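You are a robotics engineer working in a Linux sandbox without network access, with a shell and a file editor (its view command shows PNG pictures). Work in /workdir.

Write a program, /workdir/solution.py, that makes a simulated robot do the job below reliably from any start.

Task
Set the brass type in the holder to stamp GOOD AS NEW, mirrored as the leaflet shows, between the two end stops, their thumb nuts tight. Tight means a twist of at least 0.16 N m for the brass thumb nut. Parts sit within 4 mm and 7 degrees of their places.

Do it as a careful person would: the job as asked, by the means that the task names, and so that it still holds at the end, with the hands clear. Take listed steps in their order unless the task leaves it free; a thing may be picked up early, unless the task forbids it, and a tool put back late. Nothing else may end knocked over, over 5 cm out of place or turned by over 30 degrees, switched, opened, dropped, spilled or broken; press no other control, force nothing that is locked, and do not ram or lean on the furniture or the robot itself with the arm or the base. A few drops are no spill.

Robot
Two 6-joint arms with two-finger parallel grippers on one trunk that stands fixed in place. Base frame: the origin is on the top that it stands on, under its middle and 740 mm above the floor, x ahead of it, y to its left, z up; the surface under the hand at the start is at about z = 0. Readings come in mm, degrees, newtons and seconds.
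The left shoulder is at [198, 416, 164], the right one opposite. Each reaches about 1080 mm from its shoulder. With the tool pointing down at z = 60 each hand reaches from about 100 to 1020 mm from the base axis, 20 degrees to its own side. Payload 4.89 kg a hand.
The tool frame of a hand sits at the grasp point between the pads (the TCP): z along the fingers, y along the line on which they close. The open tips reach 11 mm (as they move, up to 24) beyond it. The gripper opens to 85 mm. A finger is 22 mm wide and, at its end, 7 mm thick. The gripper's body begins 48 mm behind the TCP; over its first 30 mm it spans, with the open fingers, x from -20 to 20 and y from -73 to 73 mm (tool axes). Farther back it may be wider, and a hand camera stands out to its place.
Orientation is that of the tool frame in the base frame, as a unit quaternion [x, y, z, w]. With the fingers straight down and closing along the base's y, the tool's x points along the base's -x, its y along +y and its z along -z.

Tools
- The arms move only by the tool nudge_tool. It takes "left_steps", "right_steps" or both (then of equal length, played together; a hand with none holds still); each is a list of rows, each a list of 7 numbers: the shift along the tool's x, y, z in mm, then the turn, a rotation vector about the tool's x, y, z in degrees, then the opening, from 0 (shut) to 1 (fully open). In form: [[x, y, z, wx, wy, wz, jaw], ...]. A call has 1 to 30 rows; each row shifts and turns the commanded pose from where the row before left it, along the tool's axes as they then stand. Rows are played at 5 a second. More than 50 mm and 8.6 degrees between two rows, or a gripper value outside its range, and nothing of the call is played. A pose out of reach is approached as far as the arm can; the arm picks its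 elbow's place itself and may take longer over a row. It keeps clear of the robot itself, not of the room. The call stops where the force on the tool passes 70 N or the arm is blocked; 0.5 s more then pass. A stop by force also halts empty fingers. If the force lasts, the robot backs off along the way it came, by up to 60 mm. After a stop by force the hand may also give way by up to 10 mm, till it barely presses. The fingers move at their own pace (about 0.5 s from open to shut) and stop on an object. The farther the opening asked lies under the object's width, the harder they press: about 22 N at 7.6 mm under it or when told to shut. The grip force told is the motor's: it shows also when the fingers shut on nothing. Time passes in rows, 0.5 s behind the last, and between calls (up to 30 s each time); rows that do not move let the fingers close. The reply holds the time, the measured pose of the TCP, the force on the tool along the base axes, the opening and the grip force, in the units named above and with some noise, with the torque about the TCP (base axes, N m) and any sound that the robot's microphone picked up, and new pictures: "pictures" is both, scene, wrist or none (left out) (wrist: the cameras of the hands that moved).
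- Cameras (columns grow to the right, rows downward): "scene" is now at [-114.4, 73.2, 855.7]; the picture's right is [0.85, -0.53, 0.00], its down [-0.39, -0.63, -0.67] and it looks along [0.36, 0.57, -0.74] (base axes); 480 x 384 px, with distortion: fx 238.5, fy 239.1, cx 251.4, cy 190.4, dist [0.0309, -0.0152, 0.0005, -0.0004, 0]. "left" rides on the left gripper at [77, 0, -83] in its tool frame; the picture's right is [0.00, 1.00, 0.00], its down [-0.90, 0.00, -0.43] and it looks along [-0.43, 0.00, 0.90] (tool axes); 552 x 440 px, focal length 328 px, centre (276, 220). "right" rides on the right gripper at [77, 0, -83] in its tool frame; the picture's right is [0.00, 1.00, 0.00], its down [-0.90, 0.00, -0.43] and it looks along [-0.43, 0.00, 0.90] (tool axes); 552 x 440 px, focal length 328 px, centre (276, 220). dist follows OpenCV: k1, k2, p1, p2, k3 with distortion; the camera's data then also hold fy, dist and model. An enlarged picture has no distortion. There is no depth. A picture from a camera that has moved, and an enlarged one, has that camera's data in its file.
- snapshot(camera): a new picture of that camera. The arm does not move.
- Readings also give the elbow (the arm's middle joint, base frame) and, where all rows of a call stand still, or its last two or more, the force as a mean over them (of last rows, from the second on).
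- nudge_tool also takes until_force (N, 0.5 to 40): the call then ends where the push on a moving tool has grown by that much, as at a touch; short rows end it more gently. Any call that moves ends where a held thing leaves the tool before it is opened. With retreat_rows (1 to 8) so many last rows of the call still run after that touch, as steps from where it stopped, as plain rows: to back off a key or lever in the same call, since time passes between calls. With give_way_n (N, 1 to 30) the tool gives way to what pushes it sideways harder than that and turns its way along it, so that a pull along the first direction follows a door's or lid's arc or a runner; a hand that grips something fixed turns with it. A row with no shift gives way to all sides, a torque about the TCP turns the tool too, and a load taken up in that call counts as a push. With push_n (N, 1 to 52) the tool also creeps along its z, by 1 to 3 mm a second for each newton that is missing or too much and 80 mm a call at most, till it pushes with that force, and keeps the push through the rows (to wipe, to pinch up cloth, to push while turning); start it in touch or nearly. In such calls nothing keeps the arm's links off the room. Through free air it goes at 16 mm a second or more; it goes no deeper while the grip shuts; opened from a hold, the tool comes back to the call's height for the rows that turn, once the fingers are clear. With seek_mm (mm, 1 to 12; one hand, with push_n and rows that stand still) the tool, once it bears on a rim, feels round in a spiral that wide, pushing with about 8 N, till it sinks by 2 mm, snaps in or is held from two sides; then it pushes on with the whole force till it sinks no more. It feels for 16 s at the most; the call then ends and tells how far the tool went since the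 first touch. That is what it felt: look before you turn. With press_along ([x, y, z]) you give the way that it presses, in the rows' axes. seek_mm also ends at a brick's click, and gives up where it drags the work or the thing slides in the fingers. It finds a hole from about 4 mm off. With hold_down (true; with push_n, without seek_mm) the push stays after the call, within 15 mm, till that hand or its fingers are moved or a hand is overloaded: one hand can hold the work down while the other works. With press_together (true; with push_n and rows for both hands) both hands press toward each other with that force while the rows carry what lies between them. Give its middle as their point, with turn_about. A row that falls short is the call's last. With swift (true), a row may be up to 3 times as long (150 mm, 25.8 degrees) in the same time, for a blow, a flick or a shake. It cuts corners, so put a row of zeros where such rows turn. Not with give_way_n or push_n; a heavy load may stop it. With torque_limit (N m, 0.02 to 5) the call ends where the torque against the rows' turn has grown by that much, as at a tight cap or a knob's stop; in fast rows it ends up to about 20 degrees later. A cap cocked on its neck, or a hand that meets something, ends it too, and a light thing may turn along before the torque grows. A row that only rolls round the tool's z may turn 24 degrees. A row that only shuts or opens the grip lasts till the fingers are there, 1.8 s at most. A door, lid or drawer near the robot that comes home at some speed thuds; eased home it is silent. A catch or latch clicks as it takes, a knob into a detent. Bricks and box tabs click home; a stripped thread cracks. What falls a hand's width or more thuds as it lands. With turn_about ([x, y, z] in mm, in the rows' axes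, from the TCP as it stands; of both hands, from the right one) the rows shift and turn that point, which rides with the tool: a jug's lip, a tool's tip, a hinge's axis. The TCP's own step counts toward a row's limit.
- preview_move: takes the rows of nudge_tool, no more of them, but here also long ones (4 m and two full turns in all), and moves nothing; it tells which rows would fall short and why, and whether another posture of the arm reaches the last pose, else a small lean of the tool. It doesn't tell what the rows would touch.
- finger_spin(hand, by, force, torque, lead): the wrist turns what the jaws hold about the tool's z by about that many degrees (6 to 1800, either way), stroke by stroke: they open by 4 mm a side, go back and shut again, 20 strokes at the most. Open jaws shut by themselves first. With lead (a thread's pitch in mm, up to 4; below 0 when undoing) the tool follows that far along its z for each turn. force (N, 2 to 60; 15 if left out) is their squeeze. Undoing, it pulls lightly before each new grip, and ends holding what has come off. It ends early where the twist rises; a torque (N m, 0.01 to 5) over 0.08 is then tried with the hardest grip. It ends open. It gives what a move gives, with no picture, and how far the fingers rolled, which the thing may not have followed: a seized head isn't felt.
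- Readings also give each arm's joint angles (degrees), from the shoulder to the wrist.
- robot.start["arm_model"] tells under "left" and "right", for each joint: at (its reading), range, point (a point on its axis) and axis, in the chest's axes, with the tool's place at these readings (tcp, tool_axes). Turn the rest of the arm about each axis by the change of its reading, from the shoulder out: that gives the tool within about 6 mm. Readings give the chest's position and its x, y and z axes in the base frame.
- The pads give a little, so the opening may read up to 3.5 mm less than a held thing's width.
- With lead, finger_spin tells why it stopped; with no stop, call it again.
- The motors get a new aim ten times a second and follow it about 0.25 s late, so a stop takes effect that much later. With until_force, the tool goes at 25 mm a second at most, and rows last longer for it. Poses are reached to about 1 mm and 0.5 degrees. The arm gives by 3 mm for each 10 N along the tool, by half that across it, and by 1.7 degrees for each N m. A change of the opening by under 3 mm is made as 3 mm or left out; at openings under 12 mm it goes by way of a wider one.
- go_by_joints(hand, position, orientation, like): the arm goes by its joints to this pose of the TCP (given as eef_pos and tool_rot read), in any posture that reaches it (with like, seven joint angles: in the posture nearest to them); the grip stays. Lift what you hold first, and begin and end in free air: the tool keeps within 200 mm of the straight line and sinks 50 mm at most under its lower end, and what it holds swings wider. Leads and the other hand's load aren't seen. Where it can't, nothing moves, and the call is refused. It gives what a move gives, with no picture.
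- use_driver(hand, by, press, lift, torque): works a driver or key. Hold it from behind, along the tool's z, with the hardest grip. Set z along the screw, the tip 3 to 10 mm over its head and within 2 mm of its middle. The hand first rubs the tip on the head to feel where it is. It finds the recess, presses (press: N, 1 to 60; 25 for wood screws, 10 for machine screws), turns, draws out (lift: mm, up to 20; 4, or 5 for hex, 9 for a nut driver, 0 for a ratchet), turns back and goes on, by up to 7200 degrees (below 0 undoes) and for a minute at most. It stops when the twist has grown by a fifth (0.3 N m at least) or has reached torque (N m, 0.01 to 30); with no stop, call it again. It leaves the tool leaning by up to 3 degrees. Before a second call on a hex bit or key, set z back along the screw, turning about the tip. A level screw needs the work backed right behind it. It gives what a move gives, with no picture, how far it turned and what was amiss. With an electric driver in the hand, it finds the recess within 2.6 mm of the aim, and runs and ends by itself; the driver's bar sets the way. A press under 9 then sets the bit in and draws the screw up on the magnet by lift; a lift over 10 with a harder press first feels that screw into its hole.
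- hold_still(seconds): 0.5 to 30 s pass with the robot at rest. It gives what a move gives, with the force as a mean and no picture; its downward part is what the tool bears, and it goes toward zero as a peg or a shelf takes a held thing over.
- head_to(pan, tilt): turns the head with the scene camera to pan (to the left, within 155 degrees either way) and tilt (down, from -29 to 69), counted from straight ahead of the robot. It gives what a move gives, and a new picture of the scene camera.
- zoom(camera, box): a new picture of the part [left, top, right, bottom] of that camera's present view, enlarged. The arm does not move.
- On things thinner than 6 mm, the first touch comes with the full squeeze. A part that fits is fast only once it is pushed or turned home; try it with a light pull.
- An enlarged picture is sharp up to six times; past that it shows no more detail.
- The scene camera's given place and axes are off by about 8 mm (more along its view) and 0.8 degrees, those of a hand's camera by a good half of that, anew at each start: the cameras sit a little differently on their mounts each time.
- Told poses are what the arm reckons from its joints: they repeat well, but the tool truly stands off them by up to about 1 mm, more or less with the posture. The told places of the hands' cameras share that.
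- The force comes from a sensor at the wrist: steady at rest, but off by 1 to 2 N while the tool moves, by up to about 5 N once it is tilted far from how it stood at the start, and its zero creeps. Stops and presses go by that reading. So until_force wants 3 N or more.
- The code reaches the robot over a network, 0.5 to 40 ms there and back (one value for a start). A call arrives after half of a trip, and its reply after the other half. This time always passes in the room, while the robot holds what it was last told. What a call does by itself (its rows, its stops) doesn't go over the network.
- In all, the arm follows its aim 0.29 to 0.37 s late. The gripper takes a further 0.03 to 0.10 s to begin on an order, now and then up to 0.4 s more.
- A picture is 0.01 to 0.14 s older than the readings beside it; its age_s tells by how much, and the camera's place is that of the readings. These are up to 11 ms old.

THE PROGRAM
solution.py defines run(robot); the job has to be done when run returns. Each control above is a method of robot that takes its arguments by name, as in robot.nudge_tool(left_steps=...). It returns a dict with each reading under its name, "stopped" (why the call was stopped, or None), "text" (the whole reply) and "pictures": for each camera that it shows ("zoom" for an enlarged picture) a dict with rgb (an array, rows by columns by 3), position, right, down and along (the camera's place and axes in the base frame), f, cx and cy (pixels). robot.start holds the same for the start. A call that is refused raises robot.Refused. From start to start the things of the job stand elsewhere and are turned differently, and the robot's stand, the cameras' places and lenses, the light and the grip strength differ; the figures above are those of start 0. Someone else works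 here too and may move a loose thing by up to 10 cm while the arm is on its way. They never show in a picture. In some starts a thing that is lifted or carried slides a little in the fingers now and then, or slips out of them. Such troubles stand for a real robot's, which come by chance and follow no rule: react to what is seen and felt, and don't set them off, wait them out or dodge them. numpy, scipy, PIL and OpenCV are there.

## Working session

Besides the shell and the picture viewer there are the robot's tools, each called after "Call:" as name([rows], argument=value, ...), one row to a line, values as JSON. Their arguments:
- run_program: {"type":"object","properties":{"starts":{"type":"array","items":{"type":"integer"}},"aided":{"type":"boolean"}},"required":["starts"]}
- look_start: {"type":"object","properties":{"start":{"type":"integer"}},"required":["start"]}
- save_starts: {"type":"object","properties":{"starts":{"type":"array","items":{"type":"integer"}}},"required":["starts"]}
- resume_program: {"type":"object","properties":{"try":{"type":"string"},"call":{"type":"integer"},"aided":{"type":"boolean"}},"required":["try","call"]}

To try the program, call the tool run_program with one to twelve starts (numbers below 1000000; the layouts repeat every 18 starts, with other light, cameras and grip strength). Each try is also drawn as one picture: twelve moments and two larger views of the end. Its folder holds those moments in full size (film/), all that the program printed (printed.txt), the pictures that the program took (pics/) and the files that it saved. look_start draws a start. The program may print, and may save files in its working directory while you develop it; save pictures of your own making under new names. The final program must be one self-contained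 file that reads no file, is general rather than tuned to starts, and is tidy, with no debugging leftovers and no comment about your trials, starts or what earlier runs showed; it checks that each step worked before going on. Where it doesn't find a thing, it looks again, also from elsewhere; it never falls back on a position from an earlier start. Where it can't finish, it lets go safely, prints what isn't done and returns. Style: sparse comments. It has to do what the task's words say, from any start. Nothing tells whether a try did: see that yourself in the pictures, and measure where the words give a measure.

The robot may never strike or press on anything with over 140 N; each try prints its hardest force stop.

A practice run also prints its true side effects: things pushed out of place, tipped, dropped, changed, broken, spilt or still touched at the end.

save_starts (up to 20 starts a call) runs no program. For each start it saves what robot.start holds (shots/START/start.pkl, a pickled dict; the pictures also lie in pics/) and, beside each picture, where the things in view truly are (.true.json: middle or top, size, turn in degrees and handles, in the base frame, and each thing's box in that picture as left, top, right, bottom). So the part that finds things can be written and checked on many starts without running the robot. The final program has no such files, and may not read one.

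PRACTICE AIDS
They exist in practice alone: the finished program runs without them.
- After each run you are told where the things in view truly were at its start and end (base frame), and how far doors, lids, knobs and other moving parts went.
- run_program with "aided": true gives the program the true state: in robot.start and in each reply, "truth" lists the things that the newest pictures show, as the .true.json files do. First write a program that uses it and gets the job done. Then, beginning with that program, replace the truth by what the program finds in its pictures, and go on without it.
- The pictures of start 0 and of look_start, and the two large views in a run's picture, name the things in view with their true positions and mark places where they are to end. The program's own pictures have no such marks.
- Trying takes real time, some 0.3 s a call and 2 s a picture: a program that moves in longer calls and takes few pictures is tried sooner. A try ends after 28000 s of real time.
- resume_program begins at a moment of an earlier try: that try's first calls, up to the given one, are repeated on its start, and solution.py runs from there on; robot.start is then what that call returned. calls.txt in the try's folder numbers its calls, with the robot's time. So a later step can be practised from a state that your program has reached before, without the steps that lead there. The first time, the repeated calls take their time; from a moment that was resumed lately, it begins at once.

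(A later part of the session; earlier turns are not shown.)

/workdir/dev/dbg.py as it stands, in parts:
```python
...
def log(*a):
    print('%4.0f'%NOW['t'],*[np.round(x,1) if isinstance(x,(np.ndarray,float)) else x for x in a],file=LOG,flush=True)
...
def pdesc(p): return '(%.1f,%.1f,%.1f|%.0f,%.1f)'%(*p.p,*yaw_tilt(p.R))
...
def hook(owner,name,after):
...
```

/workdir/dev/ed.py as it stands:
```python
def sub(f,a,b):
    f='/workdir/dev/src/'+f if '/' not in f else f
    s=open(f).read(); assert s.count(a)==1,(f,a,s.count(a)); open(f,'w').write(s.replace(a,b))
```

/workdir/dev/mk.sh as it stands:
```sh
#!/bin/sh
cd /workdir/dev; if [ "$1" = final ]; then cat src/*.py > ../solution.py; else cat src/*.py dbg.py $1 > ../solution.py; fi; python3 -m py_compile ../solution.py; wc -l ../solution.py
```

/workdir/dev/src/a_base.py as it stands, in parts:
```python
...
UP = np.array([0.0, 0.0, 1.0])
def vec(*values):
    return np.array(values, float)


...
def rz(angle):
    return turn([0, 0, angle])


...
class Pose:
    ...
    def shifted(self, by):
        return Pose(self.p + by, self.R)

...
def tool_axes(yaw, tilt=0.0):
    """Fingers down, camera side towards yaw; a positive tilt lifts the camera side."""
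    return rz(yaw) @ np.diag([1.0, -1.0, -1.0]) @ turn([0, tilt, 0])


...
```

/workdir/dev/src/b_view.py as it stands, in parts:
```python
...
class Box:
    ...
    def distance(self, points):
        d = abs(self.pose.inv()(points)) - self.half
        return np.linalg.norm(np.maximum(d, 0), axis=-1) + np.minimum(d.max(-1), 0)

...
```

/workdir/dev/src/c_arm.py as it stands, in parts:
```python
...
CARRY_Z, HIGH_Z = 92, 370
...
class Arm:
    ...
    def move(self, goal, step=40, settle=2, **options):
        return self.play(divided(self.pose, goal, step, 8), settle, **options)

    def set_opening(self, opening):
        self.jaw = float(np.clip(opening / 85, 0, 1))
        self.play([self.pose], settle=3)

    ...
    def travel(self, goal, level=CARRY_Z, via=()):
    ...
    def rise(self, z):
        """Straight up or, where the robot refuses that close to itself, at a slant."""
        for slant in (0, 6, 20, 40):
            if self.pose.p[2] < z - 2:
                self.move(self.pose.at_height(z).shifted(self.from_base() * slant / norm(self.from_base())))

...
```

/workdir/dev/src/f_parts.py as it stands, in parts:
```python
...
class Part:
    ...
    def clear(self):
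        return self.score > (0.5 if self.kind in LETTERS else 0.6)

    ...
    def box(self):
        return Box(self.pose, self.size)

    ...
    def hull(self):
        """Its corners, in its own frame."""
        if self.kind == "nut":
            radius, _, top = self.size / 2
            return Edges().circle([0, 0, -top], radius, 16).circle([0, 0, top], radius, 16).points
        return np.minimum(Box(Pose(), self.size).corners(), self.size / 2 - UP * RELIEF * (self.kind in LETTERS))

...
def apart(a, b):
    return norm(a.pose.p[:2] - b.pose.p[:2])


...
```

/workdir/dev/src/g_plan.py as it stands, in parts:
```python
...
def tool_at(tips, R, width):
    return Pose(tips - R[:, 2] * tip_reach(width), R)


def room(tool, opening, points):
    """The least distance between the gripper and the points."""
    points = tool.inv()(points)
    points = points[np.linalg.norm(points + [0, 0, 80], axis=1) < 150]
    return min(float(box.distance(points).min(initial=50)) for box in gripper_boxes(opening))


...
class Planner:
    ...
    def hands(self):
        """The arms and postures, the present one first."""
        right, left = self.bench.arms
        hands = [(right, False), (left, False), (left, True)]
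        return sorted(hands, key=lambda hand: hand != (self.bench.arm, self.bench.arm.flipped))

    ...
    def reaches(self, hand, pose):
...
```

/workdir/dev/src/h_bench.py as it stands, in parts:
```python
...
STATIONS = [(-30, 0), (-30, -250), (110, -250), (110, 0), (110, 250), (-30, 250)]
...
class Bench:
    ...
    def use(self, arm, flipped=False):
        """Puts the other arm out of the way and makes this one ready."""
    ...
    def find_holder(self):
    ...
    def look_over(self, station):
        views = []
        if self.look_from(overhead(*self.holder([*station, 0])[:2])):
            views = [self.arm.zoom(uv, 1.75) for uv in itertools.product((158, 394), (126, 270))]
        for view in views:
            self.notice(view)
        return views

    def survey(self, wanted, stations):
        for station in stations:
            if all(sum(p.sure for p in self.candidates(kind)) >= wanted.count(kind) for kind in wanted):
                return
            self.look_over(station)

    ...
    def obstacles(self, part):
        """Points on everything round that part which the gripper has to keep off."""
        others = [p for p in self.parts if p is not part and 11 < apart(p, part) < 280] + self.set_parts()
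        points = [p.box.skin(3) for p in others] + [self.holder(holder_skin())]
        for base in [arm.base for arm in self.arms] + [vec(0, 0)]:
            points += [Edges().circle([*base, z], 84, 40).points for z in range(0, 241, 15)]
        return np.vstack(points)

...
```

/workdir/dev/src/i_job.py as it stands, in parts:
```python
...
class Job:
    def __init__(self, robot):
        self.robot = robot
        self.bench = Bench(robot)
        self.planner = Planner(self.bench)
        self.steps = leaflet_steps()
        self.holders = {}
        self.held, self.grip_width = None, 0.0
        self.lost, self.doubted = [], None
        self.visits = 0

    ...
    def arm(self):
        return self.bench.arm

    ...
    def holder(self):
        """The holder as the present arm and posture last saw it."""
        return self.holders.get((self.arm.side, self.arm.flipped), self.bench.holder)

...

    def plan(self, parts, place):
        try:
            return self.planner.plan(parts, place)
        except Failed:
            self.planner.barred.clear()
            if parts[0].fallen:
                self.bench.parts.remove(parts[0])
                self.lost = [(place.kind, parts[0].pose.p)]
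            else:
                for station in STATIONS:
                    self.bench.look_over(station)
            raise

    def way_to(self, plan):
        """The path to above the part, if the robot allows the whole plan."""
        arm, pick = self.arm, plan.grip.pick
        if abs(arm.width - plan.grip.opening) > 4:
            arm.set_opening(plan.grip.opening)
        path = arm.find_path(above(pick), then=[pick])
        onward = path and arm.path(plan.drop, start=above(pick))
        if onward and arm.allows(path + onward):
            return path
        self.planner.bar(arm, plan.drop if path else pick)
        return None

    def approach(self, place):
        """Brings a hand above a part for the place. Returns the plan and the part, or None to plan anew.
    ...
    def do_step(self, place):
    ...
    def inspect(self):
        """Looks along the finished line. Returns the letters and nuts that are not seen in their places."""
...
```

View /workdir/dev/m1.png

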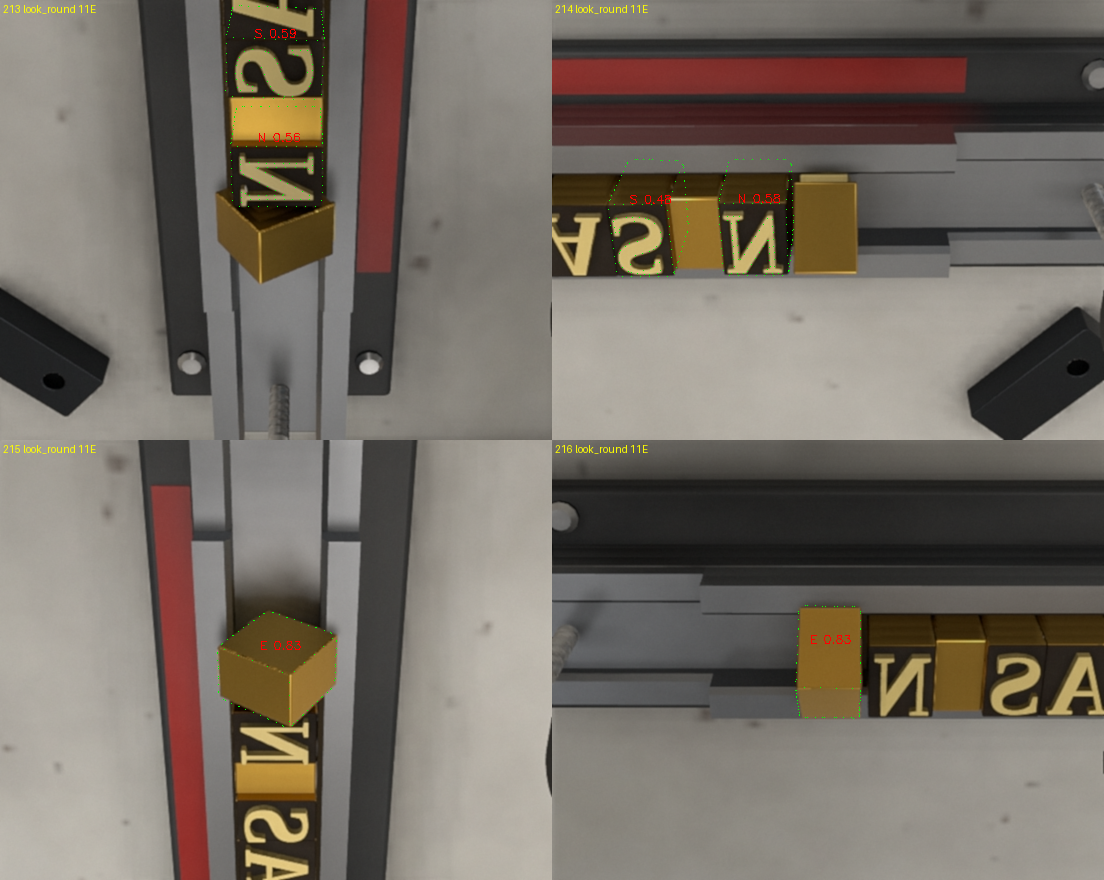

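```bash
cd /workdir/dev; sed -n 140,240p src/h_bench.py; sed -n 1,252p src/c_arm.py
```

```text
            views = [self.arm.zoom(uv, 1.75) for uv in itertools.product((158, 394), (126, 270))]
        for view in views:
            self.notice(view)
        return views

    def survey(self, wanted, stations):
        for station in stations:
            if all(sum(p.sure for p in self.candidates(kind)) >= wanted.count(kind) for kind in wanted):
                return
            self.look_over(station)

    def look_round(self, point):
        """Pictures of the point from all sides."""
        views, poses = [], [Pose(point * [1, 1, 0] + rz(yaw) @ [40, 0, max(point[2], 25) + 85], tool_axes(yaw))
                            for yaw in (270, 180, 90, 0, 225, 135, 315, 45)]
        for arm, enough in zip(self.arms_in_turn(), (4, 3)):
            for pose in [pose for pose in poses if clears_leaflet(self.holder, pose, 75)]:
                if len(views) < enough and self.look_from(pose, [arm]):
                    views.append(arm.zoom_on(point, 110))
                    poses.remove(pose)
        return views

    def identify(self, views, kind, point):
        """The part of that kind near the point, or None if there is none or another kind fits better."""
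        if len(views) < 2:
            return None
        others = [p for p in self.parts if 18 < norm(p.pose.p - point) < 90 and len(p.eyes) > 1] + self.set_parts()
        found = [p for view in views[:2] for p in find_parts(view, self.holder)]
        part = locate(views, kind, point, self.holder, others, found)
        if part.score < dict(space=0.55, nut=0.55, stop=0.3).get(kind, 0.38):
            return None
        point = part.pose.p
        found = [p for p in found if norm(p.pose.p - point) < 10]
        rivals = [p for p in found if p.face_up and p.kind != kind]
        if kind != "stop":
            rivals += [locate(views, k, point, self.holder, others, found) for k in ("space", "nut") if k != kind]
        beaten = any(p.score > max(0.6, part.score) and norm(p.pose.p - point) < 10 for p in rivals)
        return None if beaten else part

    def search(self, kind, near):
        """Finds a part that has fallen or gone missing, first round the place where it last was."""
        known, tried = [p for p in self.parts if len(p.eyes) > 1] + self.set_parts(), []
        x, y, _ = self.holder.inv()(near)
        for stations in ([(np.clip(x, -80, 110), y + side) for side in (-50, 50)], STATIONS, FAR_STATIONS):
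            spots = [view.on_plane(uv.mean(0), 35 if self.on_holder(view.on_plane(uv.mean(0), 35)) else 14)
                     for station in stations for view in self.look_over(station)
                     for uv, kinds in patches(view) if (kind == "stop") == ("stop" in kinds)]
            new = [p for p in self.parts if p.kind == kind and (p.score > 0.55 or p.face_up)
                   and all(apart(p, q) > 10 for q in known)]
            plain = [p for p in new if p.upright and p.sure and not self.on_holder(p.pose.p, 12)]
            if plain:
                return self.add(max(plain, key=lambda p: p.score))
            spots = [s for s in spots if sum(norm(s - t) < 12 for t in spots) > 1 and self.holder.inv()(s)[0] < 220]
            spots.sort(key=lambda s: norm(s - near) + 250 * any(p.box.distance(s) < 7 for p in known))
            guess = vec(*near[:2], 35 if self.on_holder(near, 20) else 14)
            spots = [p.pose.p for p in new] + spots[:1] + [guess] + spots[1:]
            for _ in range(4):
                spot = next((s for s in spots if all(norm(s - t) > 22 for t in tried)), None)
                if spot is not None:
                    tried.append(spot)
                    part = self.identify(self.look_round(spot), kind, spot)
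                    if part and all(norm(part.pose.p - p.pose.p) > 8 for p in self.set_parts()):
                        return self.add(part)
        return None

    def obstacles(self, part):
        """Points on everything round that part which the gripper has to keep off."""
        others = [p for p in self.parts if p is not part and 11 < apart(p, part) < 280] + self.set_parts()
        points = [p.box.skin(3) for p in others] + [self.holder(holder_skin())]
        for base in [arm.base for arm in self.arms] + [vec(0, 0)]:
            points += [Edges().circle([*base, z], 84, 40).points for z in range(0, 241, 15)]
        return np.vstack(points)

    def lane(self, start, goal):
        """Points that lead beside the holder, so that nothing is carried along above it."""
        a, b = self.holder.inv()([start, goal])
        x = 62 * np.sign(b[0] if abs(b[0]) > 40 else a[0] + 0.01)
        via = []
        if abs(a[1]) > 160 and a[0] / x < 1:
            via.append([x, np.clip(a[1], -175, 175), 0])
        if abs(b[0]) <= 40:
            via.append([x, b[1], 0])
        return self.holder(via) if via else ()

    def chart(self, view):
        """Notes at which spots the picture shows nothing but the bench."""
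        discs = self.holder(SPOTS[:, None] + DISC)
        shown = view.shows(discs).all(1)
        light, yellow = (sample(view.blurred(c, 2), view.project(discs[shown])) for c in ("light", "yellow"))
        self.empty[shown] = (light.min(1) > 4.45) & (abs(yellow).max(1) < 0.17)

    def bare(self, spot):
        return self.empty[np.linalg.norm(self.holder(SPOTS) - spot, axis=1).argmin()]

    def free_spots(self):
        for spot in self.holder(SPOTS[self.empty]):
            crowded = any(norm(p.pose.p[:2] - spot[:2]) < 38 + p.size.max() / 2 for p in self.parts)
            if not crowded and not self.on_holder(spot, 42):
                yield spot


# ---------------------------------------------------------------- arms

CARRY_Z, HIGH_Z = 92, 370
FOCAL = 327.5


class Arm:
    def __init__(self, robot, side):
        self.robot, self.side = robot, side
        self.outward = 1 if side == "left" else -1
        model = robot.start["arm_model"][side]
        chest = Pose(robot.start["chest position"], np.array(robot.start["chest axes"]).T)
        used = [i for i, (low, high) in enumerate(model["range"]) if high > low]
        self.used = used
        self.q_model = np.array(model["at"])[used]
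        self.limits = np.array(model["range"])[used]
        self.axes = np.array(model["axis"])[used] @ chest.R.T
        self.pivots = chest(model["point"])[used]
        self.base = self.pivots[0, :2]
        self.read(robot.start)
        self.tool_model = self.pose
        self.jaw = min(self.width / 85, 1.0)
        self.mount_error = np.zeros(6)
        self.white = np.ones(3, np.float32)
        self.calibrated = self.parked = False

    def read(self, reply):
        side = self.side
        self.pose = Pose(reply[side + "_eef_pos"], Rotation.from_quat(reply[side + "_tool_rot"]).as_matrix())
        self.width, self.time = float(reply[side + "_grip_width"]), reply["t"]
        self.q = np.array(reply[side + "_joint angles"], float)[self.used]
        return reply

    @property
    def flipped(self):
        return bool(self.q[4] < 0)

    def forward(self, q):
        pose, axes, pivots = Pose(), [], []
        for axis, pivot, angle in zip(self.axes, self.pivots, q - self.q_model):
            axes.append(pose.R @ axis)
            pivots.append(pose(pivot))
            R = turn(axis * angle)
            pose = pose * Pose(pivot - R @ pivot, R)
        return pose * self.tool_model, np.array(axes), np.array(pivots)

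    def bearing(self, p):
        """The direction of the arm's plane when the upright tool is over p."""
        d = p[:2] - self.base
        return heading(d) + self.outward * np.degrees(np.arcsin(min(134 / norm(d), 0.95)))

    def joints(self, goal, flipped=False):
        """The joint angles for goal, or None when it is out of the arm's range."""
        q = vec(-self.outward * self.bearing(goal.p), 10, 110, -60 if flipped else 120, -90 if flipped else 90, 0)
        q[5] = wrap(self.outward * (yaw_tilt(goal.R)[0] - 180) + q[0] + 180 * flipped)
        for _ in range(25):
            pose, axes, pivots = self.forward(q)
            miss = np.r_[goal.p - pose.p, 200 * cv2.Rodrigues(goal.R @ pose.R.T)[0].ravel()]
            if norm(miss) < 0.5:
                q[5] = wrap(q[5])
                inside = (q > self.limits[:, 0] + 3).all() and (q < self.limits[:, 1] - 3).all()
                return q if inside and q[2] > 14 and (q[4] < 0) == flipped else None
            J = np.vstack([np.cross(axes, pose.p - pivots).T, 200 * axes.T])
            step = np.degrees(np.linalg.solve(J.T @ J + 25 * np.eye(6), J.T @ miss))
            q = q + step * min(1, 25 / abs(step).max())
        return None

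    def rows(self, poses):
        last, rows = self.pose, []
        for pose in poses:
            step = last.inv() * pose
            rows.append([*step.p.tolist(), *np.degrees(cv2.Rodrigues(step.R)[0].ravel()).tolist(), float(self.jaw)])
            last = pose
        return rows

    def play(self, poses, settle=2, **options):
        """Moves through the poses, one to a row where that is allowed. Returns why it stopped, or None."""
        steps = [pose for a, b in zip(poses, poses[1:]) for pose in divided(a, b, 49, 8.5)]
        poses = [poses[0], *steps] + [poses[-1]] * settle
        while poses:
            rows = self.rows(divided(self.pose, poses[0], 49, 8.5)[:-1] + poses)
            poses = poses[30 - (len(rows) - len(poses)):]
            stopped = self.read(self.robot.nudge_tool(**{self.side + "_steps": rows[:30]}, **options))["stopped"]
            if stopped:
                return stopped
        return None

    def move(self, goal, step=40, settle=2, **options):
        return self.play(divided(self.pose, goal, step, 8), settle, **options)

    def set_opening(self, opening):
        self.jaw = float(np.clip(opening / 85, 0, 1))
        self.play([self.pose], settle=3)

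    def rest(self):
        self.read(self.robot.hold_still(seconds=0.5))

    def line(self, a, b, via):
        """Points from a to b, by way of the given ones or else round the bases and the mast."""
        s = np.linspace(0, 1, 60)
        if len(via):
            corners = np.vstack([a, via, b])[:, :2]
            length = np.r_[0, np.cumsum(np.linalg.norm(np.diff(corners, axis=0), axis=1) + 1e-6)]
            x, y = (np.interp(s, length / length[-1], c) for c in corners.T)
            return np.column_stack([x, y, a[2] + s * (b[2] - a[2])])
        for bulge in range(0, 200, 20):
            line = a + np.outer(s, b - a) + np.outer(np.sin(np.pi * s), [bulge, 0, 0])
            if all(np.linalg.norm(line[:, :2] - c, axis=1).min() > min(r, norm(a[:2] - c), norm(b[:2] - c)) - 1
                   for c, r in ((self.base, 260), (vec(0, 0), 210), (self.base * [1, -1], 220))):
                break
        return line

    def route(self, start, goal, roll, via):
        """Poses from start to goal, turning the way round that the wrist's roll asks for."""
        a, b = start.p, goal.p
        (yaw0, tilt0), (yaw1, tilt1) = yaw_tilt(start.R), yaw_tilt(goal.R)
        twist = wrap(yaw1 - self.bearing(b) - yaw0 + self.bearing(a))
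        twist += 360 * round((self.outward * roll - twist) / 360)
        poses = [Pose(p, tool_axes(yaw0 - self.bearing(a) + self.bearing(p) + twist * k, tilt0 + (tilt1 - tilt0) * k))
                 for p, k in zip(self.line(a, b, via), np.linspace(0, 1, 60))]
        return thinned(poses)

    def path(self, goal, level=CARRY_Z, via=(), start=None):
        """Up to the level, across and down to goal. None when goal is out of range."""
        q0 = self.q if start is None else self.joints(start, self.flipped)
        q1 = self.joints(goal, self.flipped)
        if q0 is None or q1 is None:
            return None
        start = start or self.pose
        a, b = start.at_height(max(start.p[2], level)), goal.at_height(max(goal.p[2], level))
        poses = divided(start, a, 40, 8) if a.p[2] > start.p[2] + 1 else []
        poses += self.route(a, b, q1[5] - q0[5], via)
        return poses + (divided(b, goal, 40, 8) if b.p[2] > goal.p[2] + 1 else [])

    def allows(self, poses):
        """Asks the robot whether it can go through these poses, with the fingers as they stand."""
        keep = np.unique(np.linspace(0, len(poses) - 1, 30).round().astype(int))
        rows = self.rows([poses[i] for i in keep])
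        try:
            return "fall short" not in self.robot.preview_move(**{self.side + "_steps": rows})["text"]
        except self.robot.Refused:
            return False

    def find_path(self, goal, then=(), level=CARRY_Z, via=()):
        wide = [(self.pose.p + goal.p) / 2 + [80, 0, 0]]
        ways = [via, (), wide] if len(via) else [(), wide]
        for height, way in itertools.product(sorted({level, CARRY_Z}, reverse=True), ways):
            poses = self.path(goal, height, way)
            if poses is None or self.allows(poses + list(then)):
                return poses
        return None

    def travel(self, goal, level=CARRY_Z, via=()):
        poses = self.find_path(goal, level=level, via=via)
        if poses is None and norm(self.from_base()) < 250:
            self.rise(CARRY_Z)
            self.move(self.pose.shifted(self.from_base() * (260 / norm(self.from_base()) - 1)))
            poses = self.find_path(goal, level=level, via=via)
        if poses is None:
            raise Failed(f"the {self.side} arm finds no way to {goal.p.round()}")
        self.follow(poses)

    def arrives(self, poses):
        stopped = self.play(poses)
        if not stopped and 1.5 < norm(self.pose.p - poses[-1].p) < 25:
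            stopped = self.move(poses[-1])
        return not stopped and norm(self.pose.p - poses[-1].p) < 4

    def follow(self, poses):
        if not self.arrives(poses):
            raise Failed(f"the {self.side} arm fell short of {poses[-1].p.round()}")

    def from_base(self):
        """The level way from the nearer arm's base to the tool."""
        return min((vec(*(self.pose.p[:2] - self.base * [1, s]), 0) for s in (1, -1)), key=norm)

    def rise(self, z):
        """Straight up or, where the robot refuses that close to itself, at a slant."""
        for slant in (0, 6, 20, 40):
            if self.pose.p[2] < z - 2:
                self.move(self.pose.at_height(z).shifted(self.from_base() * slant / norm(self.from_base())))

    def swing(self):
        """An arc round the left base, from the bench to behind the robot."""
        return [Pose([*(self.base + (rz(a) @ [450, 0, 0])[:2]), 400], tool_axes(a + 160)) for a in range(45, 151, 5)]

    def park(self):
        self.set_wrist(False)
        if self.side == "left":
            self.travel(self.swing()[0], HIGH_Z)
            self.follow(self.swing()[1:])
        else:
            self.travel(Pose([420, -330, 400], tool_axes(180)), HIGH_Z)
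        self.parked = True

    def unpark(self):
        if self.parked and self.side == "left":
            self.follow(self.swing()[-2::-1])
        self.parked = False

    def set_wrist(self, flipped):
        """The flipped wrist lets the left hand work close to its own base."""
        if flipped == self.flipped:
            return
        point = vec(*self.base, 0) + [270, 180, 130]
        there = Pose(point, tool_axes(self.bearing(point) + 270))
        self.travel(there)
        like = np.insert(self.joints(there, flipped), 2, 0)
        self.read(self.robot.go_by_joints(hand=self.side, position=there.p.tolist(), like=like.tolist(),
                                          orientation=Rotation.from_matrix(there.R).as_quat().tolist()))
        if flipped != self.flipped:
            raise Failed("the wrist did not turn over")

    def snap(self):
        return View(self.robot.snapshot(camera=self.side)["pictures"][self.side], self)

    def zoom(self, uv, times):
        half = vec(WIDTH, HEIGHT) / times / 2
        centre = np.clip(uv, half, vec(WIDTH, HEIGHT) - half)
        box = [int(round(v)) for v in (*(centre - half), *(centre + half))]
        return View(self.robot.zoom(camera=self.side, box=box)["pictures"]["zoom"], self)

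    def zoom_on(self, point, span):
        """An enlarged picture about span millimetres high, round the point."""
        q = (self.pose * MOUNT * small_move(self.mount_error)).inv()(point)
        uv = vec(WIDTH, HEIGHT) / 2 + FOCAL * q[:2] / max(q[2], 1)
        return self.zoom(uv, float(np.clip(HEIGHT * q[2] / FOCAL / span, 1.02, 5)))


def divided(start, goal, step, turn_step):
    rotvec = np.degrees(cv2.Rodrigues(start.R.T @ goal.R)[0].ravel())
    n = int(max(1, np.ceil(norm(goal.p - start.p) / step), np.ceil(norm(rotvec) / turn_step)))
    return [Pose(start.p + (goal.p - start.p) * k / n, start.R @ turn(rotvec * k / n)) for k in range(1, n + 1)]


def thinned(poses):
    """As few of the poses as the limits of a row allow."""
    kept = [poses[0]]
    for pose, following in zip(poses[1:], poses[2:]):
        step = kept[-1].inv() * following
        if norm(step.p) > 47 or np.degrees(norm(cv2.Rodrigues(step.R)[0])) > 8.3:
            kept += divided(kept[-1], pose, 47, 8.3)
    return kept[1:] + divided(kept[-1], poses[-1], 47, 8.3)


def looking_at(point, yaw, distance, tilt=0.0, slant=15.0):
    """The tool's pose that has the point at that distance from the camera, slant degrees off the tool's z."""
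    ray = vec(-np.sin(np.radians(slant)), 0, np.cos(np.radians(slant)))
    R = tool_axes(yaw, tilt)
    return Pose(point - R @ (MOUNT.p + distance * ray), R)
```

```bash
cd /workdir/dev; cat src/d_holder.py | sed -n 1,45p; grep -n "class Box" -A32 src/*.py | cut -d- -f3- | head -50; cat x14.py; cat dbg.py | head -80; grep -n "" ../runs/058_start202/calls.txt | awk '{print substr($0,1,150)}' | grep -n " 121[0-9]\.\| 122[0-9]\." | head
```

```text
# ---------------------------------------------------------------- the holder
# Its frame stands on the bench: x across the channel, away from the red strip; y along it, to the left.

PLATE_Z, FLOOR_Z, LOW_RAIL_Z, HIGH_RAIL_Z, STUD_Z, STRIP_Z = 8.0, 22.0, 26.0, 32.0, 43.0, 8.45
STUD_Y, LINE_END, HOLDER_END = 133.3, 95.3, 151.4


def strip_edges():
    corners = [[-33.1, -100, STRIP_Z], [-23, -100, STRIP_Z], [-23, 100, STRIP_Z], [-33.1, 100, STRIP_Z]]
    edges = Edges()
    for i, count in enumerate((8, 30, 8, 30)):
        edges.line(corners[i], corners[(i + 1) % 4], count, "red", 1)
    return edges


def holder_edges():
    edges = strip_edges()
    for s in (-1, 1):
        edges.circle([0, s * STUD_Y, STUD_Z], 2.05, 20, sign=-1)
        for x in (12.45, 20.1):
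            edges.line([s * x, -LINE_END, HIGH_RAIL_Z], [s * x, LINE_END, HIGH_RAIL_Z], 30)
        for t in (-1, 1):
            edges.circle([s * 28, t * 135, 10.8], 3, 12, sign=1)
            for x in (12.45, 20.1):
                edges.line([s * x, t * (LINE_END + 4), LOW_RAIL_Z], [s * x, t * HOLDER_END, LOW_RAIL_Z], 10)
            for y, z in ((LINE_END, HIGH_RAIL_Z), (HOLDER_END, LOW_RAIL_Z)):
                edges.line([s * 12.45, t * y, z], [s * 20.1, t * y, z], 4)
    return edges


def holder_boxes(holder):
    boxes = [Box.between([-36, -HOLDER_END, 0], [36, HOLDER_END, PLATE_Z], holder),
             Box.between([-20, -HOLDER_END, 0], [20, HOLDER_END, FLOOR_Z], holder)]
    for s in (-1, 1):
        boxes += [Box.between([s * 12.5, -HOLDER_END, 0], [s * 20, HOLDER_END, LOW_RAIL_Z - 0.1], holder),
                  Box.between([s * 12.5, -LINE_END, 0], [s * 20, LINE_END, HIGH_RAIL_Z - 0.1], holder),
                  Box.between([-3, s * STUD_Y - 3, 0], [3, s * STUD_Y + 3, STUD_Z - 0.1], holder)]
    return boxes


@lru_cache(None)
def holder_skin():
    return np.vstack([box.skin(3) for box in holder_boxes(Pose())])
src/b_view.py:119:class Box:
    def __init__(self, pose, size):
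        self.pose, self.half = pose, np.array(size, float) / 2

    @classmethod
    def between(cls, low, high, frame=Pose()):
        low, high = np.array(low, float), np.array(high, float)
        return cls(frame * Pose((low + high) / 2), abs(high - low))

    def corners(self, grow=0.0):
        return self.pose(np.array(list(itertools.product((-1, 1), repeat=3))) * (self.half + grow))

    def distance(self, points):
        d = abs(self.pose.inv()(points)) - self.half
        return np.linalg.norm(np.maximum(d, 0), axis=-1) + np.minimum(d.max(-1), 0)

    def hides(self, points, eye):
        inv = self.pose.inv()
        start = inv(points)
        ray = inv(eye) - start
        ray = np.where(abs(ray) < 1e-9, 1e-9, ray)
        a, b = (-self.half - start) / ray, (self.half - start) / ray
        return np.maximum(np.minimum(a, b).max(-1), 0) < np.minimum(np.maximum(a, b).min(-1), 1)

    def skin(self, step):
        grid = [np.linspace(-h, h, int(2 * h / step) + 2) for h in self.half]
        points = np.stack(np.meshgrid(*grid), -1).reshape(-1, 3)
        return self.pose(points[(abs(points) >= self.half - 1e-6).any(1)])


def tip_reach(opening):
    """How far the finger tips stand beyond the TCP."""
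    return float(np.sqrt(57.15 ** 2 - (opening / 2 - 5) ** 2) - 32.6)

_run14=run
def run(robot):
    global SLIP,RNG
    p=np.array(robot.start['left_eef_pos'],float)
    SLIP=0.0 if norm(p-[516.5, 366.2, 290.6])<1 else 0.06
    RNG=np.random.default_rng(int(abs(p).sum()*10)+1); log('SLIP',SLIP)
    _run14(robot)


import pickle, time, traceback, sys
LIMIT=3000; VIEWS=[]; LOG=open('log.txt','w'); NOW={'t':0,'step':''}
def log(*a):
    print('%4.0f'%NOW['t'],*[np.round(x,1) if isinstance(x,(np.ndarray,float)) else x for x in a],file=LOG,flush=True)
def desc(p): return '%s(%.1f,%.1f,%.1f|%.0f h%.0f s%.2f)'%(p.kind,*p.pose.p,p.pose.yaw,p.height,p.score) if p else 'None'
def pdesc(p): return '(%.1f,%.1f,%.1f|%.0f,%.1f)'%(*p.p,*yaw_tilt(p.R))
_vi=View.__init__
def vi(self,picture,arm):
    _vi(self,picture,arm); f=sys._getframe(1); names=[]
    while f: names.append(f.f_code.co_name); f=f.f_back
    tag=next((n for n in names if n in('calibrate','measure_holder','find_holder','look_over','look_at','take','put_down','aim','check','look_round','inspect')),names[2])
    self.n=len(VIEWS)
    VIEWS.append(dict(jpg=cv2.imencode('.png',self.raw)[1],position=self.told.p,right=self.told.R[:,0],down=self.told.R[:,1],along=self.told.R[:,2],f=self.f,cx=self.centre[0]+.5,cy=self.centre[1]+.5,side=arm.side,w=self.opening,tag=tag,mount=arm.mount_error.copy(),white=arm.white.copy(),step=NOW['step'],t=NOW['t'],truth=NOW.get('truth')))
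View.__init__=vi
_read=Arm.read
def read(self,reply):
    if reply['t']>LIMIT: raise KeyboardInterrupt('sim time')
    NOW['t']=reply['t']; self.force=np.array(reply[self.side+'_contact_force'],float)
    if reply.get('stopped') and 'as much as was asked' not in reply['stopped']: log('STOP',reply['stopped'][:200])
    for k in reply:
        if 'sound' in k and reply[k]: log('SOUND',reply[k])
    return _read(self,reply)
Arm.read=read
def hook(owner,name,after):
    f=owner[name] if isinstance(owner,dict) else getattr(owner,name)
    def g(*a,**k):
        try: r=f(*a,**k)
        except Failed as e:
            if not getattr(e,'told',0): log('FAILED',name,e); e.told=1
            raise
        after(r,*a,**k); return r
    if isinstance(owner,dict): owner[name]=g
    else: setattr(owner,name,g)
def pd(p): return (p.kind,p.pose.p.copy(),p.pose.R.copy(),p.score)
def tagview(v,**k): VIEWS[v.n].update(k)
hook(globals(),'fit_mount',lambda r,v:log('mount',v[0].arm.side,np.round(r[0],2).tolist(),round(r[1],2)))
hook(globals(),'find_parts',lambda r,v,h,*a:tagview(v,found=[pd(p) for p in r],holder=(h.p,h.R),expected=[pd(p) for p in a[0]] if a else []))
hook(Bench,'measure_holder',lambda r,s:log('holder',r,s.holder.p,s.holder.yaw))
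hook(Bench,'survey',lambda r,s,w,st: log('survey',*[desc(p)+'%d'%len(p.eyes) for p in s.parts]))
hook(Arm,'park',lambda r,s:log('parked',s.side))
hook(Planner,'bar',lambda r,s,a,p:log('bar',a.side,pdesc(p)))
hook(Planner,'plan',lambda r,s,*a:log('plan',r[0].arm.side,'F'*r[0].flipped,pdesc(r[0].grip.pick),r[0].grip.opening,'->',pdesc(r[0].drop),'' if r[0].final else 'DETOUR'))
hook(Job,'look_at',lambda r,s,p:log('look v%d'%(len(VIEWS)-1),desc(p),'->',desc(r)))
hook(Job,'take',lambda r,s,p:(log('took v%d'%(len(VIEWS)-1),s.grip_width,s.held.pose.p,'s%.2f'%NOW['fit'].score,NOW['x'][:3]),VIEWS[-1].update(found=[pd(NOW['fit'])])))
hook(Job,'lower',lambda r,s,t,h:log('lower',r,s.arm.pose.p-t.p,s.arm.force))
hook(Job,'release',lambda r,s:log('released',pdesc(s.arm.pose)))
hook(Job,'refit_holder',lambda r,s,v,h:(log('holder v%d'%v.n,s.holder.p,round(s.holder.yaw,2),'share %.2f'%NOW['share'],NOW['x']),tagview(v,holder=(s.holder.p,s.holder.R))))
hook(Job,'refit_held',lambda r,s,v:(log('held',s.held.pose.p,'s%.2f'%r.score,NOW['x']),tagview(v,found=[pd(r)])))
hook(Job,'seated',lambda r,s,p,v:((r or VIEWS[v.n]['tag']=='check') and log('check v%d'%v.n,r,desc(NOW['fit']),NOW['x']),tagview(v,found=VIEWS[v.n].get('found',[])+[pd(NOW['fit'])],holder=(s.holder.p,s.holder.R))))
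hook(globals(),'locate',lambda r,vs,k,p,h,o,f:(log('locate v%d-%d'%(vs[0].n,vs[-1].n),p,desc(r),'tilt %.0f'%np.degrees(np.arccos(np.clip(r.pose.R[2,2],-1,1)))),[tagview(v,found=VIEWS[v.n].get('found') or [pd(r)],holder=(h.p,h.R),p=p,others=[pd(q) for q in o]) for v in vs]))
hook(Bench,'search',lambda r,s,k,n:log('search',k,n,'->',desc(r)))
hook(Job,'seek',lambda r,s:log('seek',s.arm.pose.p))
hook(globals(),'fit_edges',lambda r,*a:NOW.update(share=r[1],x=r[0]))
hook(Part,'fitted',lambda r,*a,**k:NOW.update(fit=r))
hook(Arm,'move',lambda r,s,g,*a,**k:(g.p[2]<85 and 'M' in FLAGS) and log('   move',np.round(s.pose.p-g.p,1).tolist(),round(g.p[2],1),bool(r),s.force))
FLAGS=''
SLIP=0.0
_rows=Arm.rows
RNG=np.random.default_rng(5)
def rows(self,poses):
    r=_rows(self,poses); job=NOW.get('job')
    if SLIP and job and job.held and sys._getframe(1).f_code.co_name=='play':
        for i,(row,p) in enumerate(zip(r,poses)):
            if p.p[2]>80 and RNG.random()<SLIP*(norm(row[:3])+3)/100:
                for q in r[i:i+2]: q[6]=0.5
                del r[i+2:]; r+=[[0,0,0,0,0,0,0]]*5; log('FORCED DROP',p.p); break
    return r
Arm.rows=rows
_do=Job.do_step
def do(self,place):
    NOW['job']=self; NOW['step']='%d%s'%(self.steps.index(place),place.kind); log('== step',NOW['step']); return _do(self,place)
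Job.do_step=do
_print=print
def print(*a,**k):
    if 'file' in k: return _print(*a,**k)
    log('PRINT',*a)
_run=run
def run(robot):
897:897:897 1212.8 s nudge_tool
898:898:898 1215.4 s nudge_tool
899:899:899 1217.4 s nudge_tool
900:900:900 1217.4 s preview_move
901:901:901 1222.0 s nudge_tool
902:902:902 1222.0 s zoom
903:903:903 1222.1 s zoom
904:904:904 1222.1 s zoom
905:905:905 1222.1 s zoom
906:906:906 1226.7 s preview_move
```

```bash
cd /workdir/dev; cp -r src src_bak_058; cat > /tmp/e.py <<'EOF'
from ed import sub
sub('g_plan.py','''    def plan(self, parts, place):
        """The best plan for one of the parts, and that part."""
''','''    def drag(self, part):
        """A hand, its pose with the shut fingertips on top of the part, and the shift that draws the part clear."""
        points, corners = self.bench.obstacles(part), part.pose(part.hull())
        near = points[part.box.distance(points) < 40]
        top = corners[corners[:, 2] > corners[:, 2].max() - 2].mean(0)
        way = min((self.bench.holder.R @ rz(a) @ [22, 0, 0] for a in range(0, 360, 45)),
                  key=lambda w: sum((np.minimum(part.box.distance(near - k * w) - 6, 0) ** 2).sum() for k in (0.5, 1)))
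        for hand, ahead, yaw in itertools.product(self.hands(), (0, 0.25), (270, 90, 180, 0)):
            tool = tool_at(top + ahead * way, tool_axes(self.bench.holder.yaw + yaw), 0)
            if all(self.reaches(hand, p) and room(p, 0, points) > 2 for p in (tool, tool.shifted(way))):
                return hand, tool, way
        return None

    def plan(self, parts, place):
        """The best plan for one of the parts, and that part."""
''')
sub('i_job.py','''            if parts[0].fallen:
                self.bench.parts.remove(parts[0])
                self.lost = [(place.kind, parts[0].pose.p)]
            else:
                for station in STATIONS:
                    self.bench.look_over(station)
            raise
''','''            if parts[0].fallen:
                self.dislodge(parts[0])
            else:
                for station in STATIONS:
                    self.bench.look_over(station)
            raise

    def dislodge(self, part):
        """A fallen part that no grip gets round is looked at anew and, if that does not help, drawn clear."""
        drag = self.stuck and apart(self.stuck, part) < 5 and self.planner.drag(part)
        self.bench.parts.remove(part)
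        self.lost, self.stuck = [(part.kind, part.pose.p)], part
        if drag:
            (arm, flipped), tool, way = drag
            self.bench.use(arm, flipped)
            arm.set_opening(0)
            arm.travel(tool.shifted(UP * 10))
            if arm.move(tool.shifted(-UP * 3), step=1, until_force=5):
                arm.move(arm.pose.shifted(way - UP), step=2, until_force=12)
                self.lost, self.stuck = [(part.kind, part.pose.p + way / 2)], None
''')
sub('i_job.py','''        self.lost, self.doubted = [], None
''','''        self.lost, self.doubted, self.stuck = [], None, None
''')
EOF
python3 /tmp/e.py 2>&1 || (cp /tmp/e.py e_tmp.py; python3 e_tmp.py; rm e_tmp.py); awk 'length>120' src/*.py; grep -n "def hull" -A10 src/f_parts.py; grep -n "def apart" -A4 src/*.py; sed -n 80,120p dbg.py; cat x13.py; sed -n 1,30p lib.py
```

```text
Traceback (most recent call last):
  File "/tmp/e.py", line 1, in <module>
    from ed import sub
ModuleNotFoundError: No module named 'ed'
191:    def hull(self):
192-        """Its corners, in its own frame."""
193-        if self.kind == "nut":
194-            radius, _, top = self.size / 2
195-            return Edges().circle([0, 0, -top], radius, 16).circle([0, 0, top], radius, 16).points
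196-        return np.minimum(Box(Pose(), self.size).corners(), self.size / 2 - UP * RELIEF * (self.kind in LETTERS))
197-
198-    def edges(self, view, boxes=()):
199-        eye = self.pose.inv()(view.camera().p)
200-        if self.kind == "nut":
201-            edges = nut_edges(eye)
src/f_parts.py:250:def apart(a, b):
src/f_parts.py-251-    return norm(a.pose.p[:2] - b.pose.p[:2])
src/f_parts.py-252-
src/f_parts.py-253-
src/f_parts.py-254-def attitudes(kind):
def run(robot):
    t=time.time()
    try: _run(robot)
    except BaseException: _print(traceback.format_exc()[-100:]); log(traceback.format_exc())
    finally: pickle.dump(VIEWS,open('views.pkl','wb')); log('end real',time.time()-t,len(VIEWS))
_tighten=Job.tighten
def tighten(self,*a,**k):
    f=self.robot.finger_spin
    def spin(**kw):
        z=self.arm.pose.p.copy(); r=f(**kw); s=self.arm.side
        log('spin',z,'->',r[s+'_eef_pos'],[l for l in r['text'].splitlines() if 'roll' in l or 'stroke' in l],r['stopped']); return r
    class R:
        def __getattr__(s,n): return spin if n=='finger_spin' else getattr(robot,n)
    robot=self.robot; self.robot=R()
    try: return _tighten(self,*a,**k)
    finally: self.robot=robot
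Job.tighten=tighten
import glob,pickle,json
exec(''.join(open(f).read() for f in sorted(glob.glob('/workdir/dev/src/*.py'))))
from v import sheet
class FakeArm:
    def __init__(s,side='left'): s.side=side; s.mount_error=np.zeros(6); s.white=np.ones(3,np.float32); s.width=85
def views(run,only=None):
    V=pickle.load(open(glob.glob(f'/workdir/runs/{run}*/views.pkl')[0],'rb')); out=[]
    for i,v in enumerate(V):
        if only and not (v['tag'] in only or i in only): continue
        if 'jpg' in v: v['rgb']=cv2.imdecode(v['jpg'],1)
        a=FakeArm(v['side']); a.width=v['w']; a.mount_error=v['mount']; a.white=v['white']; a.pose=Pose(v['position'],np.column_stack([v[k] for k in('right','down','along')]))*MOUNT.inv(); w=View(v,a); w.d=v; w.tag=v['tag']; w.n=i; out.append(w)
        w.holder=Pose(*v['holder']) if 'holder' in v else None
        w.found=[Part(k,Pose(p,R),s) for k,p,R,s in v.get('found',[])]; w.expected=[Part(k,Pose(p,R),s) for k,p,R,s in v.get('expected',[])]
    return out
def draw(view,P,im=None,col=(0,255,0),k=1):
    im=cv2.resize(view.raw,None,fx=k,fy=k,interpolation=cv2.INTER_CUBIC) if im is None else im
    for u in (view.project(P)+.5)*k:
        if abs(u).max()<5000: cv2.circle(im,(int(u[0]),int(u[1])),1 if k>1 else 0,col,-1)
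    return im

def overlay(v,parts,k=1):
    im=cv2.resize(v.raw,None,fx=k,fy=k,interpolation=cv2.INTER_CUBIC)
    for p in parts:
        draw(v,p.pose(p.edges(v).points),im,k=k); u=(v.project(p.pose.p)*k).astype(int)
        cv2.putText(im,'%s %.2f'%(p.kind,p.score),(int(u[0])-20,int(u[1])-15),0,.4,(255,0,0),1)
    return im
def desc(p): return '%s(%.0f,%.0f,%.1f|%.0f h%.0f s%.2f)'%(p.kind,*p.pose.p,p.pose.yaw,p.height,p.score)
```

```bash
cd /workdir/dev; grep -n "dislodge\|stuck\|def drag" src/*.py; cat > x15.py <<'EOF'

def work(self):
    bench=self.bench
    for arm in bench.arms: arm.rise(HIGH_Z)
    bench.arms[0].parked=True; bench.arm=bench.arms[1]
    bench.find_holder()
    bench.placed+=self.steps[:11]
    bench.survey(['W','stop','nut'],STATIONS)
    self.lost=[('E',vec(309.5,212.8,67))]
    for place in self.steps[11:]:
        self.do_step(place); bench.placed.append(place); self.planner.barred.clear()
    log('inspect',[p.kind for p in self.inspect()])
Job.work=work
hook(Planner,'drag',lambda r,s,p:log('drag',r and (r[0][0].side,pdesc(r[1]),r[2])))
FLAGS='M'
EOF
./mk.sh x15.py
```

```text
src/g_plan.py:230:    def drag(self, part):
src/i_job.py:17:        self.lost, self.doubted, self.stuck = [], None, None
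src/i_job.py:108:                self.dislodge(parts[0])
src/i_job.py:114:    def dislodge(self, part):
src/i_job.py:116:        drag = self.stuck and apart(self.stuck, part) < 5 and self.planner.drag(part)
src/i_job.py:118:        self.lost, self.stuck = [(part.kind, part.pose.p)], part
src/i_job.py:126:                self.lost, self.stuck = [(part.kind, part.pose.p + way / 2)], None
2276 ../solution.py
```

Call:
resume_program(try="058_start202", call=899)

```text
start 202: the program ran to its end; ended at 2258 s after 736 calls; force stops 0; side effects: none; picture: runs/059_start202/film.png
truly, at the start (base frame, mm): letter g type middle [245.0, 352.0, 20.0], turned -124.0 degrees; letter o type middle [209.0, -161.0, 20.0], turned 130.0 degrees; letter o type middle [306.0, 427.0, 20.0], turned -88.0 degrees; letter d type middle [254.0, -96.0, 20.0], turned -87.0 degrees; blank type space middle [434.0, 493.0, 10.0], turned 159.0 degrees; letter a type middle [216.0, 422.0, 20.0], turned -170.0 degrees; letter s type middle [311.0, -147.0, 20.0], turned -87.0 degrees; blank type space middle [201.0, 67.0, 10.0], turned -31.0 degrees; letter n type middle [201.0, 368.0, 20.0], turned -88.0 degrees; letter e type middle [257.0, -149.0, 20.0], turned -87.0 degrees; letter w type middle [252.0, 424.0, 20.0], turned -88.0 degrees; black end stop middle [416.0, 25.0, 6.0], turned -88.0 degrees; black end stop middle [390.0, 282.0, 6.0], turned 138.0 degrees; brass thumb nut middle [399.0, 120.0, 6.0], turned -21.0 degrees; brass thumb nut middle [405.0, 221.0, 6.0], turned 14.0 degrees; leaflet middle [549.0, 249.0, 133.0], turned -90.0 degrees
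truly, at the end (base frame, mm): letter g type middle [309.0, 64.0, 34.0], turned -90.0 degrees; letter o type middle [310.0, 104.0, 34.0], turned -90.0 degrees; letter o type middle [309.0, 84.0, 34.0], turned -90.0 degrees; letter d type middle [309.0, 123.0, 34.0], turned -90.0 degrees; blank type space middle [309.0, 182.0, 32.0], turned 90.0 degrees; letter a type middle [309.0, 153.0, 34.0], turned -90.0 degrees; letter s type middle [309.0, 169.0, 34.0], turned -90.0 degrees; blank type space middle [309.0, 139.0, 32.0], turned 90.0 degrees; letter n type middle [309.0, 196.0, 34.0], turned -90.0 degrees; letter e type middle [309.0, 213.0, 36.0], turned -90.0 degrees; letter w type middle [252.0, 424.0, 20.0], turned -88.0 degrees; black end stop middle [309.0, 29.0, 27.0], turned -91.0 degrees; black end stop middle [390.0, 282.0, 6.0], turned 138.0 degrees; brass thumb nut middle [309.0, 17.0, 38.0], turned 33.0 degrees; brass thumb nut middle [455.0, 177.0, 6.0], turned 142.0 degrees; letter i type middle [308.0, 373.0, 20.0], turned -88.0 degrees
```

```bash
cd /workdir; cut -c1-220 runs/059_start202/log.txt | grep -v "locate" | head -60; ls runs/059_start202
```

```text
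1228 mount left [4.71, 3.56, 0.17, 0.25, -0.07, 0.02] 1.0
1233 holder True [309.5 150.    0. ] 0.1
1251 survey M(200.9,-98.5,19.6|3 h23 s0.88)2 L(363.0,-90.4,19.6|3 h23 s0.87)4 I(308.9,371.9,19.8|3 h23 s0.73)2 W(252.8,423.5,19.6|3 h23 s0.66)2 space(315.0,213.3,42.5|-180 h21 s0.41)1 nut(455.8,176.6,5.8|36 h11 s1.00)4 s
1251 == step 11E
1284 search E [309.5 212.8  67. ] -> E(309.3,212.8,36.4|-180 h30 s1.00)
1284 FAILED plan no hand gets at the E at [309. 213.  36.]
1284 PRINT no hand gets at the E at [309. 213.  36.]
1333 search E [309.3 212.8  36.4] -> E(309.2,212.8,36.4|-180 h30 s1.00)
1333 FAILED plan no hand gets at the E at [309. 213.  36.]
1333 drag ('left', '(313.1,213.0,75.8|-90,0.0)', array([-0.04005391, 21.99996354,  0.        ]))
1350 PRINT the left arm finds no way to [313. 213.  86.]
1382 search E [309.2 212.8  36.4] -> E(309.3,213.0,36.4|-180 h30 s1.00)
1382 FAILED plan no hand gets at the E at [309. 213.  36.]
1382 drag ('left', '(313.0,213.1,75.8|-90,0.0)', array([-0.04005391, 21.99996354,  0.        ]))
1398 PRINT the left arm finds no way to [313. 213.  86.]
1430 search E [309.3 213.   36.4] -> E(310.7,212.7,35.9|-181 h31 s1.00)
1430 FAILED plan no hand gets at the E at [311. 213.  36.]
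1430 drag ('left', '(313.1,213.0,75.7|-90,0.0)', array([-0.04005391, 21.99996354,  0.        ]))
1446 PRINT the left arm finds no way to [313. 213.  86.]
1479 search E [310.7 212.7  35.9] -> E(310.7,213.0,36.1|-0 h31 s1.00)
1479 FAILED plan no hand gets at the E at [311. 213.  36.]
1479 drag ('left', '(313.1,213.2,75.8|-90,0.0)', array([-0.04005391, 21.99996354,  0.        ]))
1497 PRINT the left arm finds no way to [313. 213.  86.]
1529 search E [310.7 213.   36.1] -> E(310.8,212.9,36.2|-181 h31 s1.00)
1529 FAILED plan no hand gets at the E at [311. 213.  36.]
1529 drag ('left', '(313.3,213.0,76.0|-90,0.0)', array([-0.04005391, 21.99996354,  0.        ]))
1545 PRINT the left arm finds no way to [313. 213.  86.]
1576 search E [310.8 212.9  36.2] -> E(309.3,212.9,36.4|-0 h31 s1.00)
1576 FAILED plan no hand gets at the E at [309. 213.  36.]
1576 drag ('left', '(312.9,213.1,75.9|-90,0.0)', array([-0.04005391, 21.99996354,  0.        ]))
1592 PRINT the left arm finds no way to [313. 213.  86.]
1623 search E [309.3 212.9  36.4] -> E(310.6,212.8,36.1|-180 h31 s1.00)
1623 FAILED plan no hand gets at the E at [311. 213.  36.]
1623 drag ('left', '(313.2,213.1,75.7|-90,0.0)', array([-0.04005391, 21.99996354,  0.        ]))
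1640 PRINT the left arm finds no way to [313. 213.  86.]
1671 search E [310.6 212.8  36.1] -> E(309.4,212.9,36.2|-181 h30 s1.00)
1671 FAILED plan no hand gets at the E at [309. 213.  36.]
1671 drag ('left', '(313.0,213.0,75.7|-90,0.0)', array([-0.04005391, 21.99996354,  0.        ]))
1686 PRINT the left arm finds no way to [313. 213.  86.]
1718 search E [309.4 212.9  36.2] -> E(309.3,212.9,36.6|-0 h30 s1.00)
1718 FAILED plan no hand gets at the E at [309. 213.  37.]
1718 drag ('left', '(312.9,212.9,76.1|-90,0.0)', array([-0.04005391, 21.99996354,  0.        ]))
1734 PRINT the left arm finds no way to [313. 213.  86.]
1765 search E [309.3 212.9  36.6] -> E(309.3,212.9,36.5|0 h31 s1.00)
1765 FAILED plan no hand gets at the E at [309. 213.  36.]
1765 drag ('left', '(312.9,213.1,76.0|-90,0.0)', array([-0.04005391, 21.99996354,  0.        ]))
1780 PRINT the left arm finds no way to [313. 213.  86.]
1811 search E [309.3 212.9  36.5] -> E(309.2,213.1,36.4|-180 h30 s1.00)
1811 FAILED plan no hand gets at the E at [309. 213.  36.]
1811 drag ('left', '(312.9,213.1,75.9|-90,0.0)', array([-0.04005391, 21.99996354,  0.        ]))
1827 PRINT the left arm finds no way to [313. 213.  86.]
1858 search E [309.2 213.1  36.4] -> E(310.6,212.8,36.1|-0 h31 s1.00)
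1858 FAILED plan no hand gets at the E at [311. 213.  36.]
1858 drag ('left', '(313.0,213.0,75.9|-90,0.0)', array([-0.04005391, 21.99996354,  0.        ]))
1874 PRINT the left arm finds no way to [313. 213.  86.]
1907 search E [310.6 212.8  36.1] -> E(309.3,213.1,36.8|-180 h31 s1.00)
1907 FAILED plan no hand gets at the E at [309. 213.  37.]
1907 drag ('left', '(312.9,212.8,76.3|-90,0.0)', array([-0.04005391, 21.99996354,  0.        ]))
1924 PRINT the left arm finds no way to [313. 213.  86.]
1954 search E [309.3 213.1  36.8] -> E(309.2,212.9,36.4|-180 h30 s1.00)
calls.txt
film
film.png
log.txt
pics
printed.txt
solution.py
views.pkl
```

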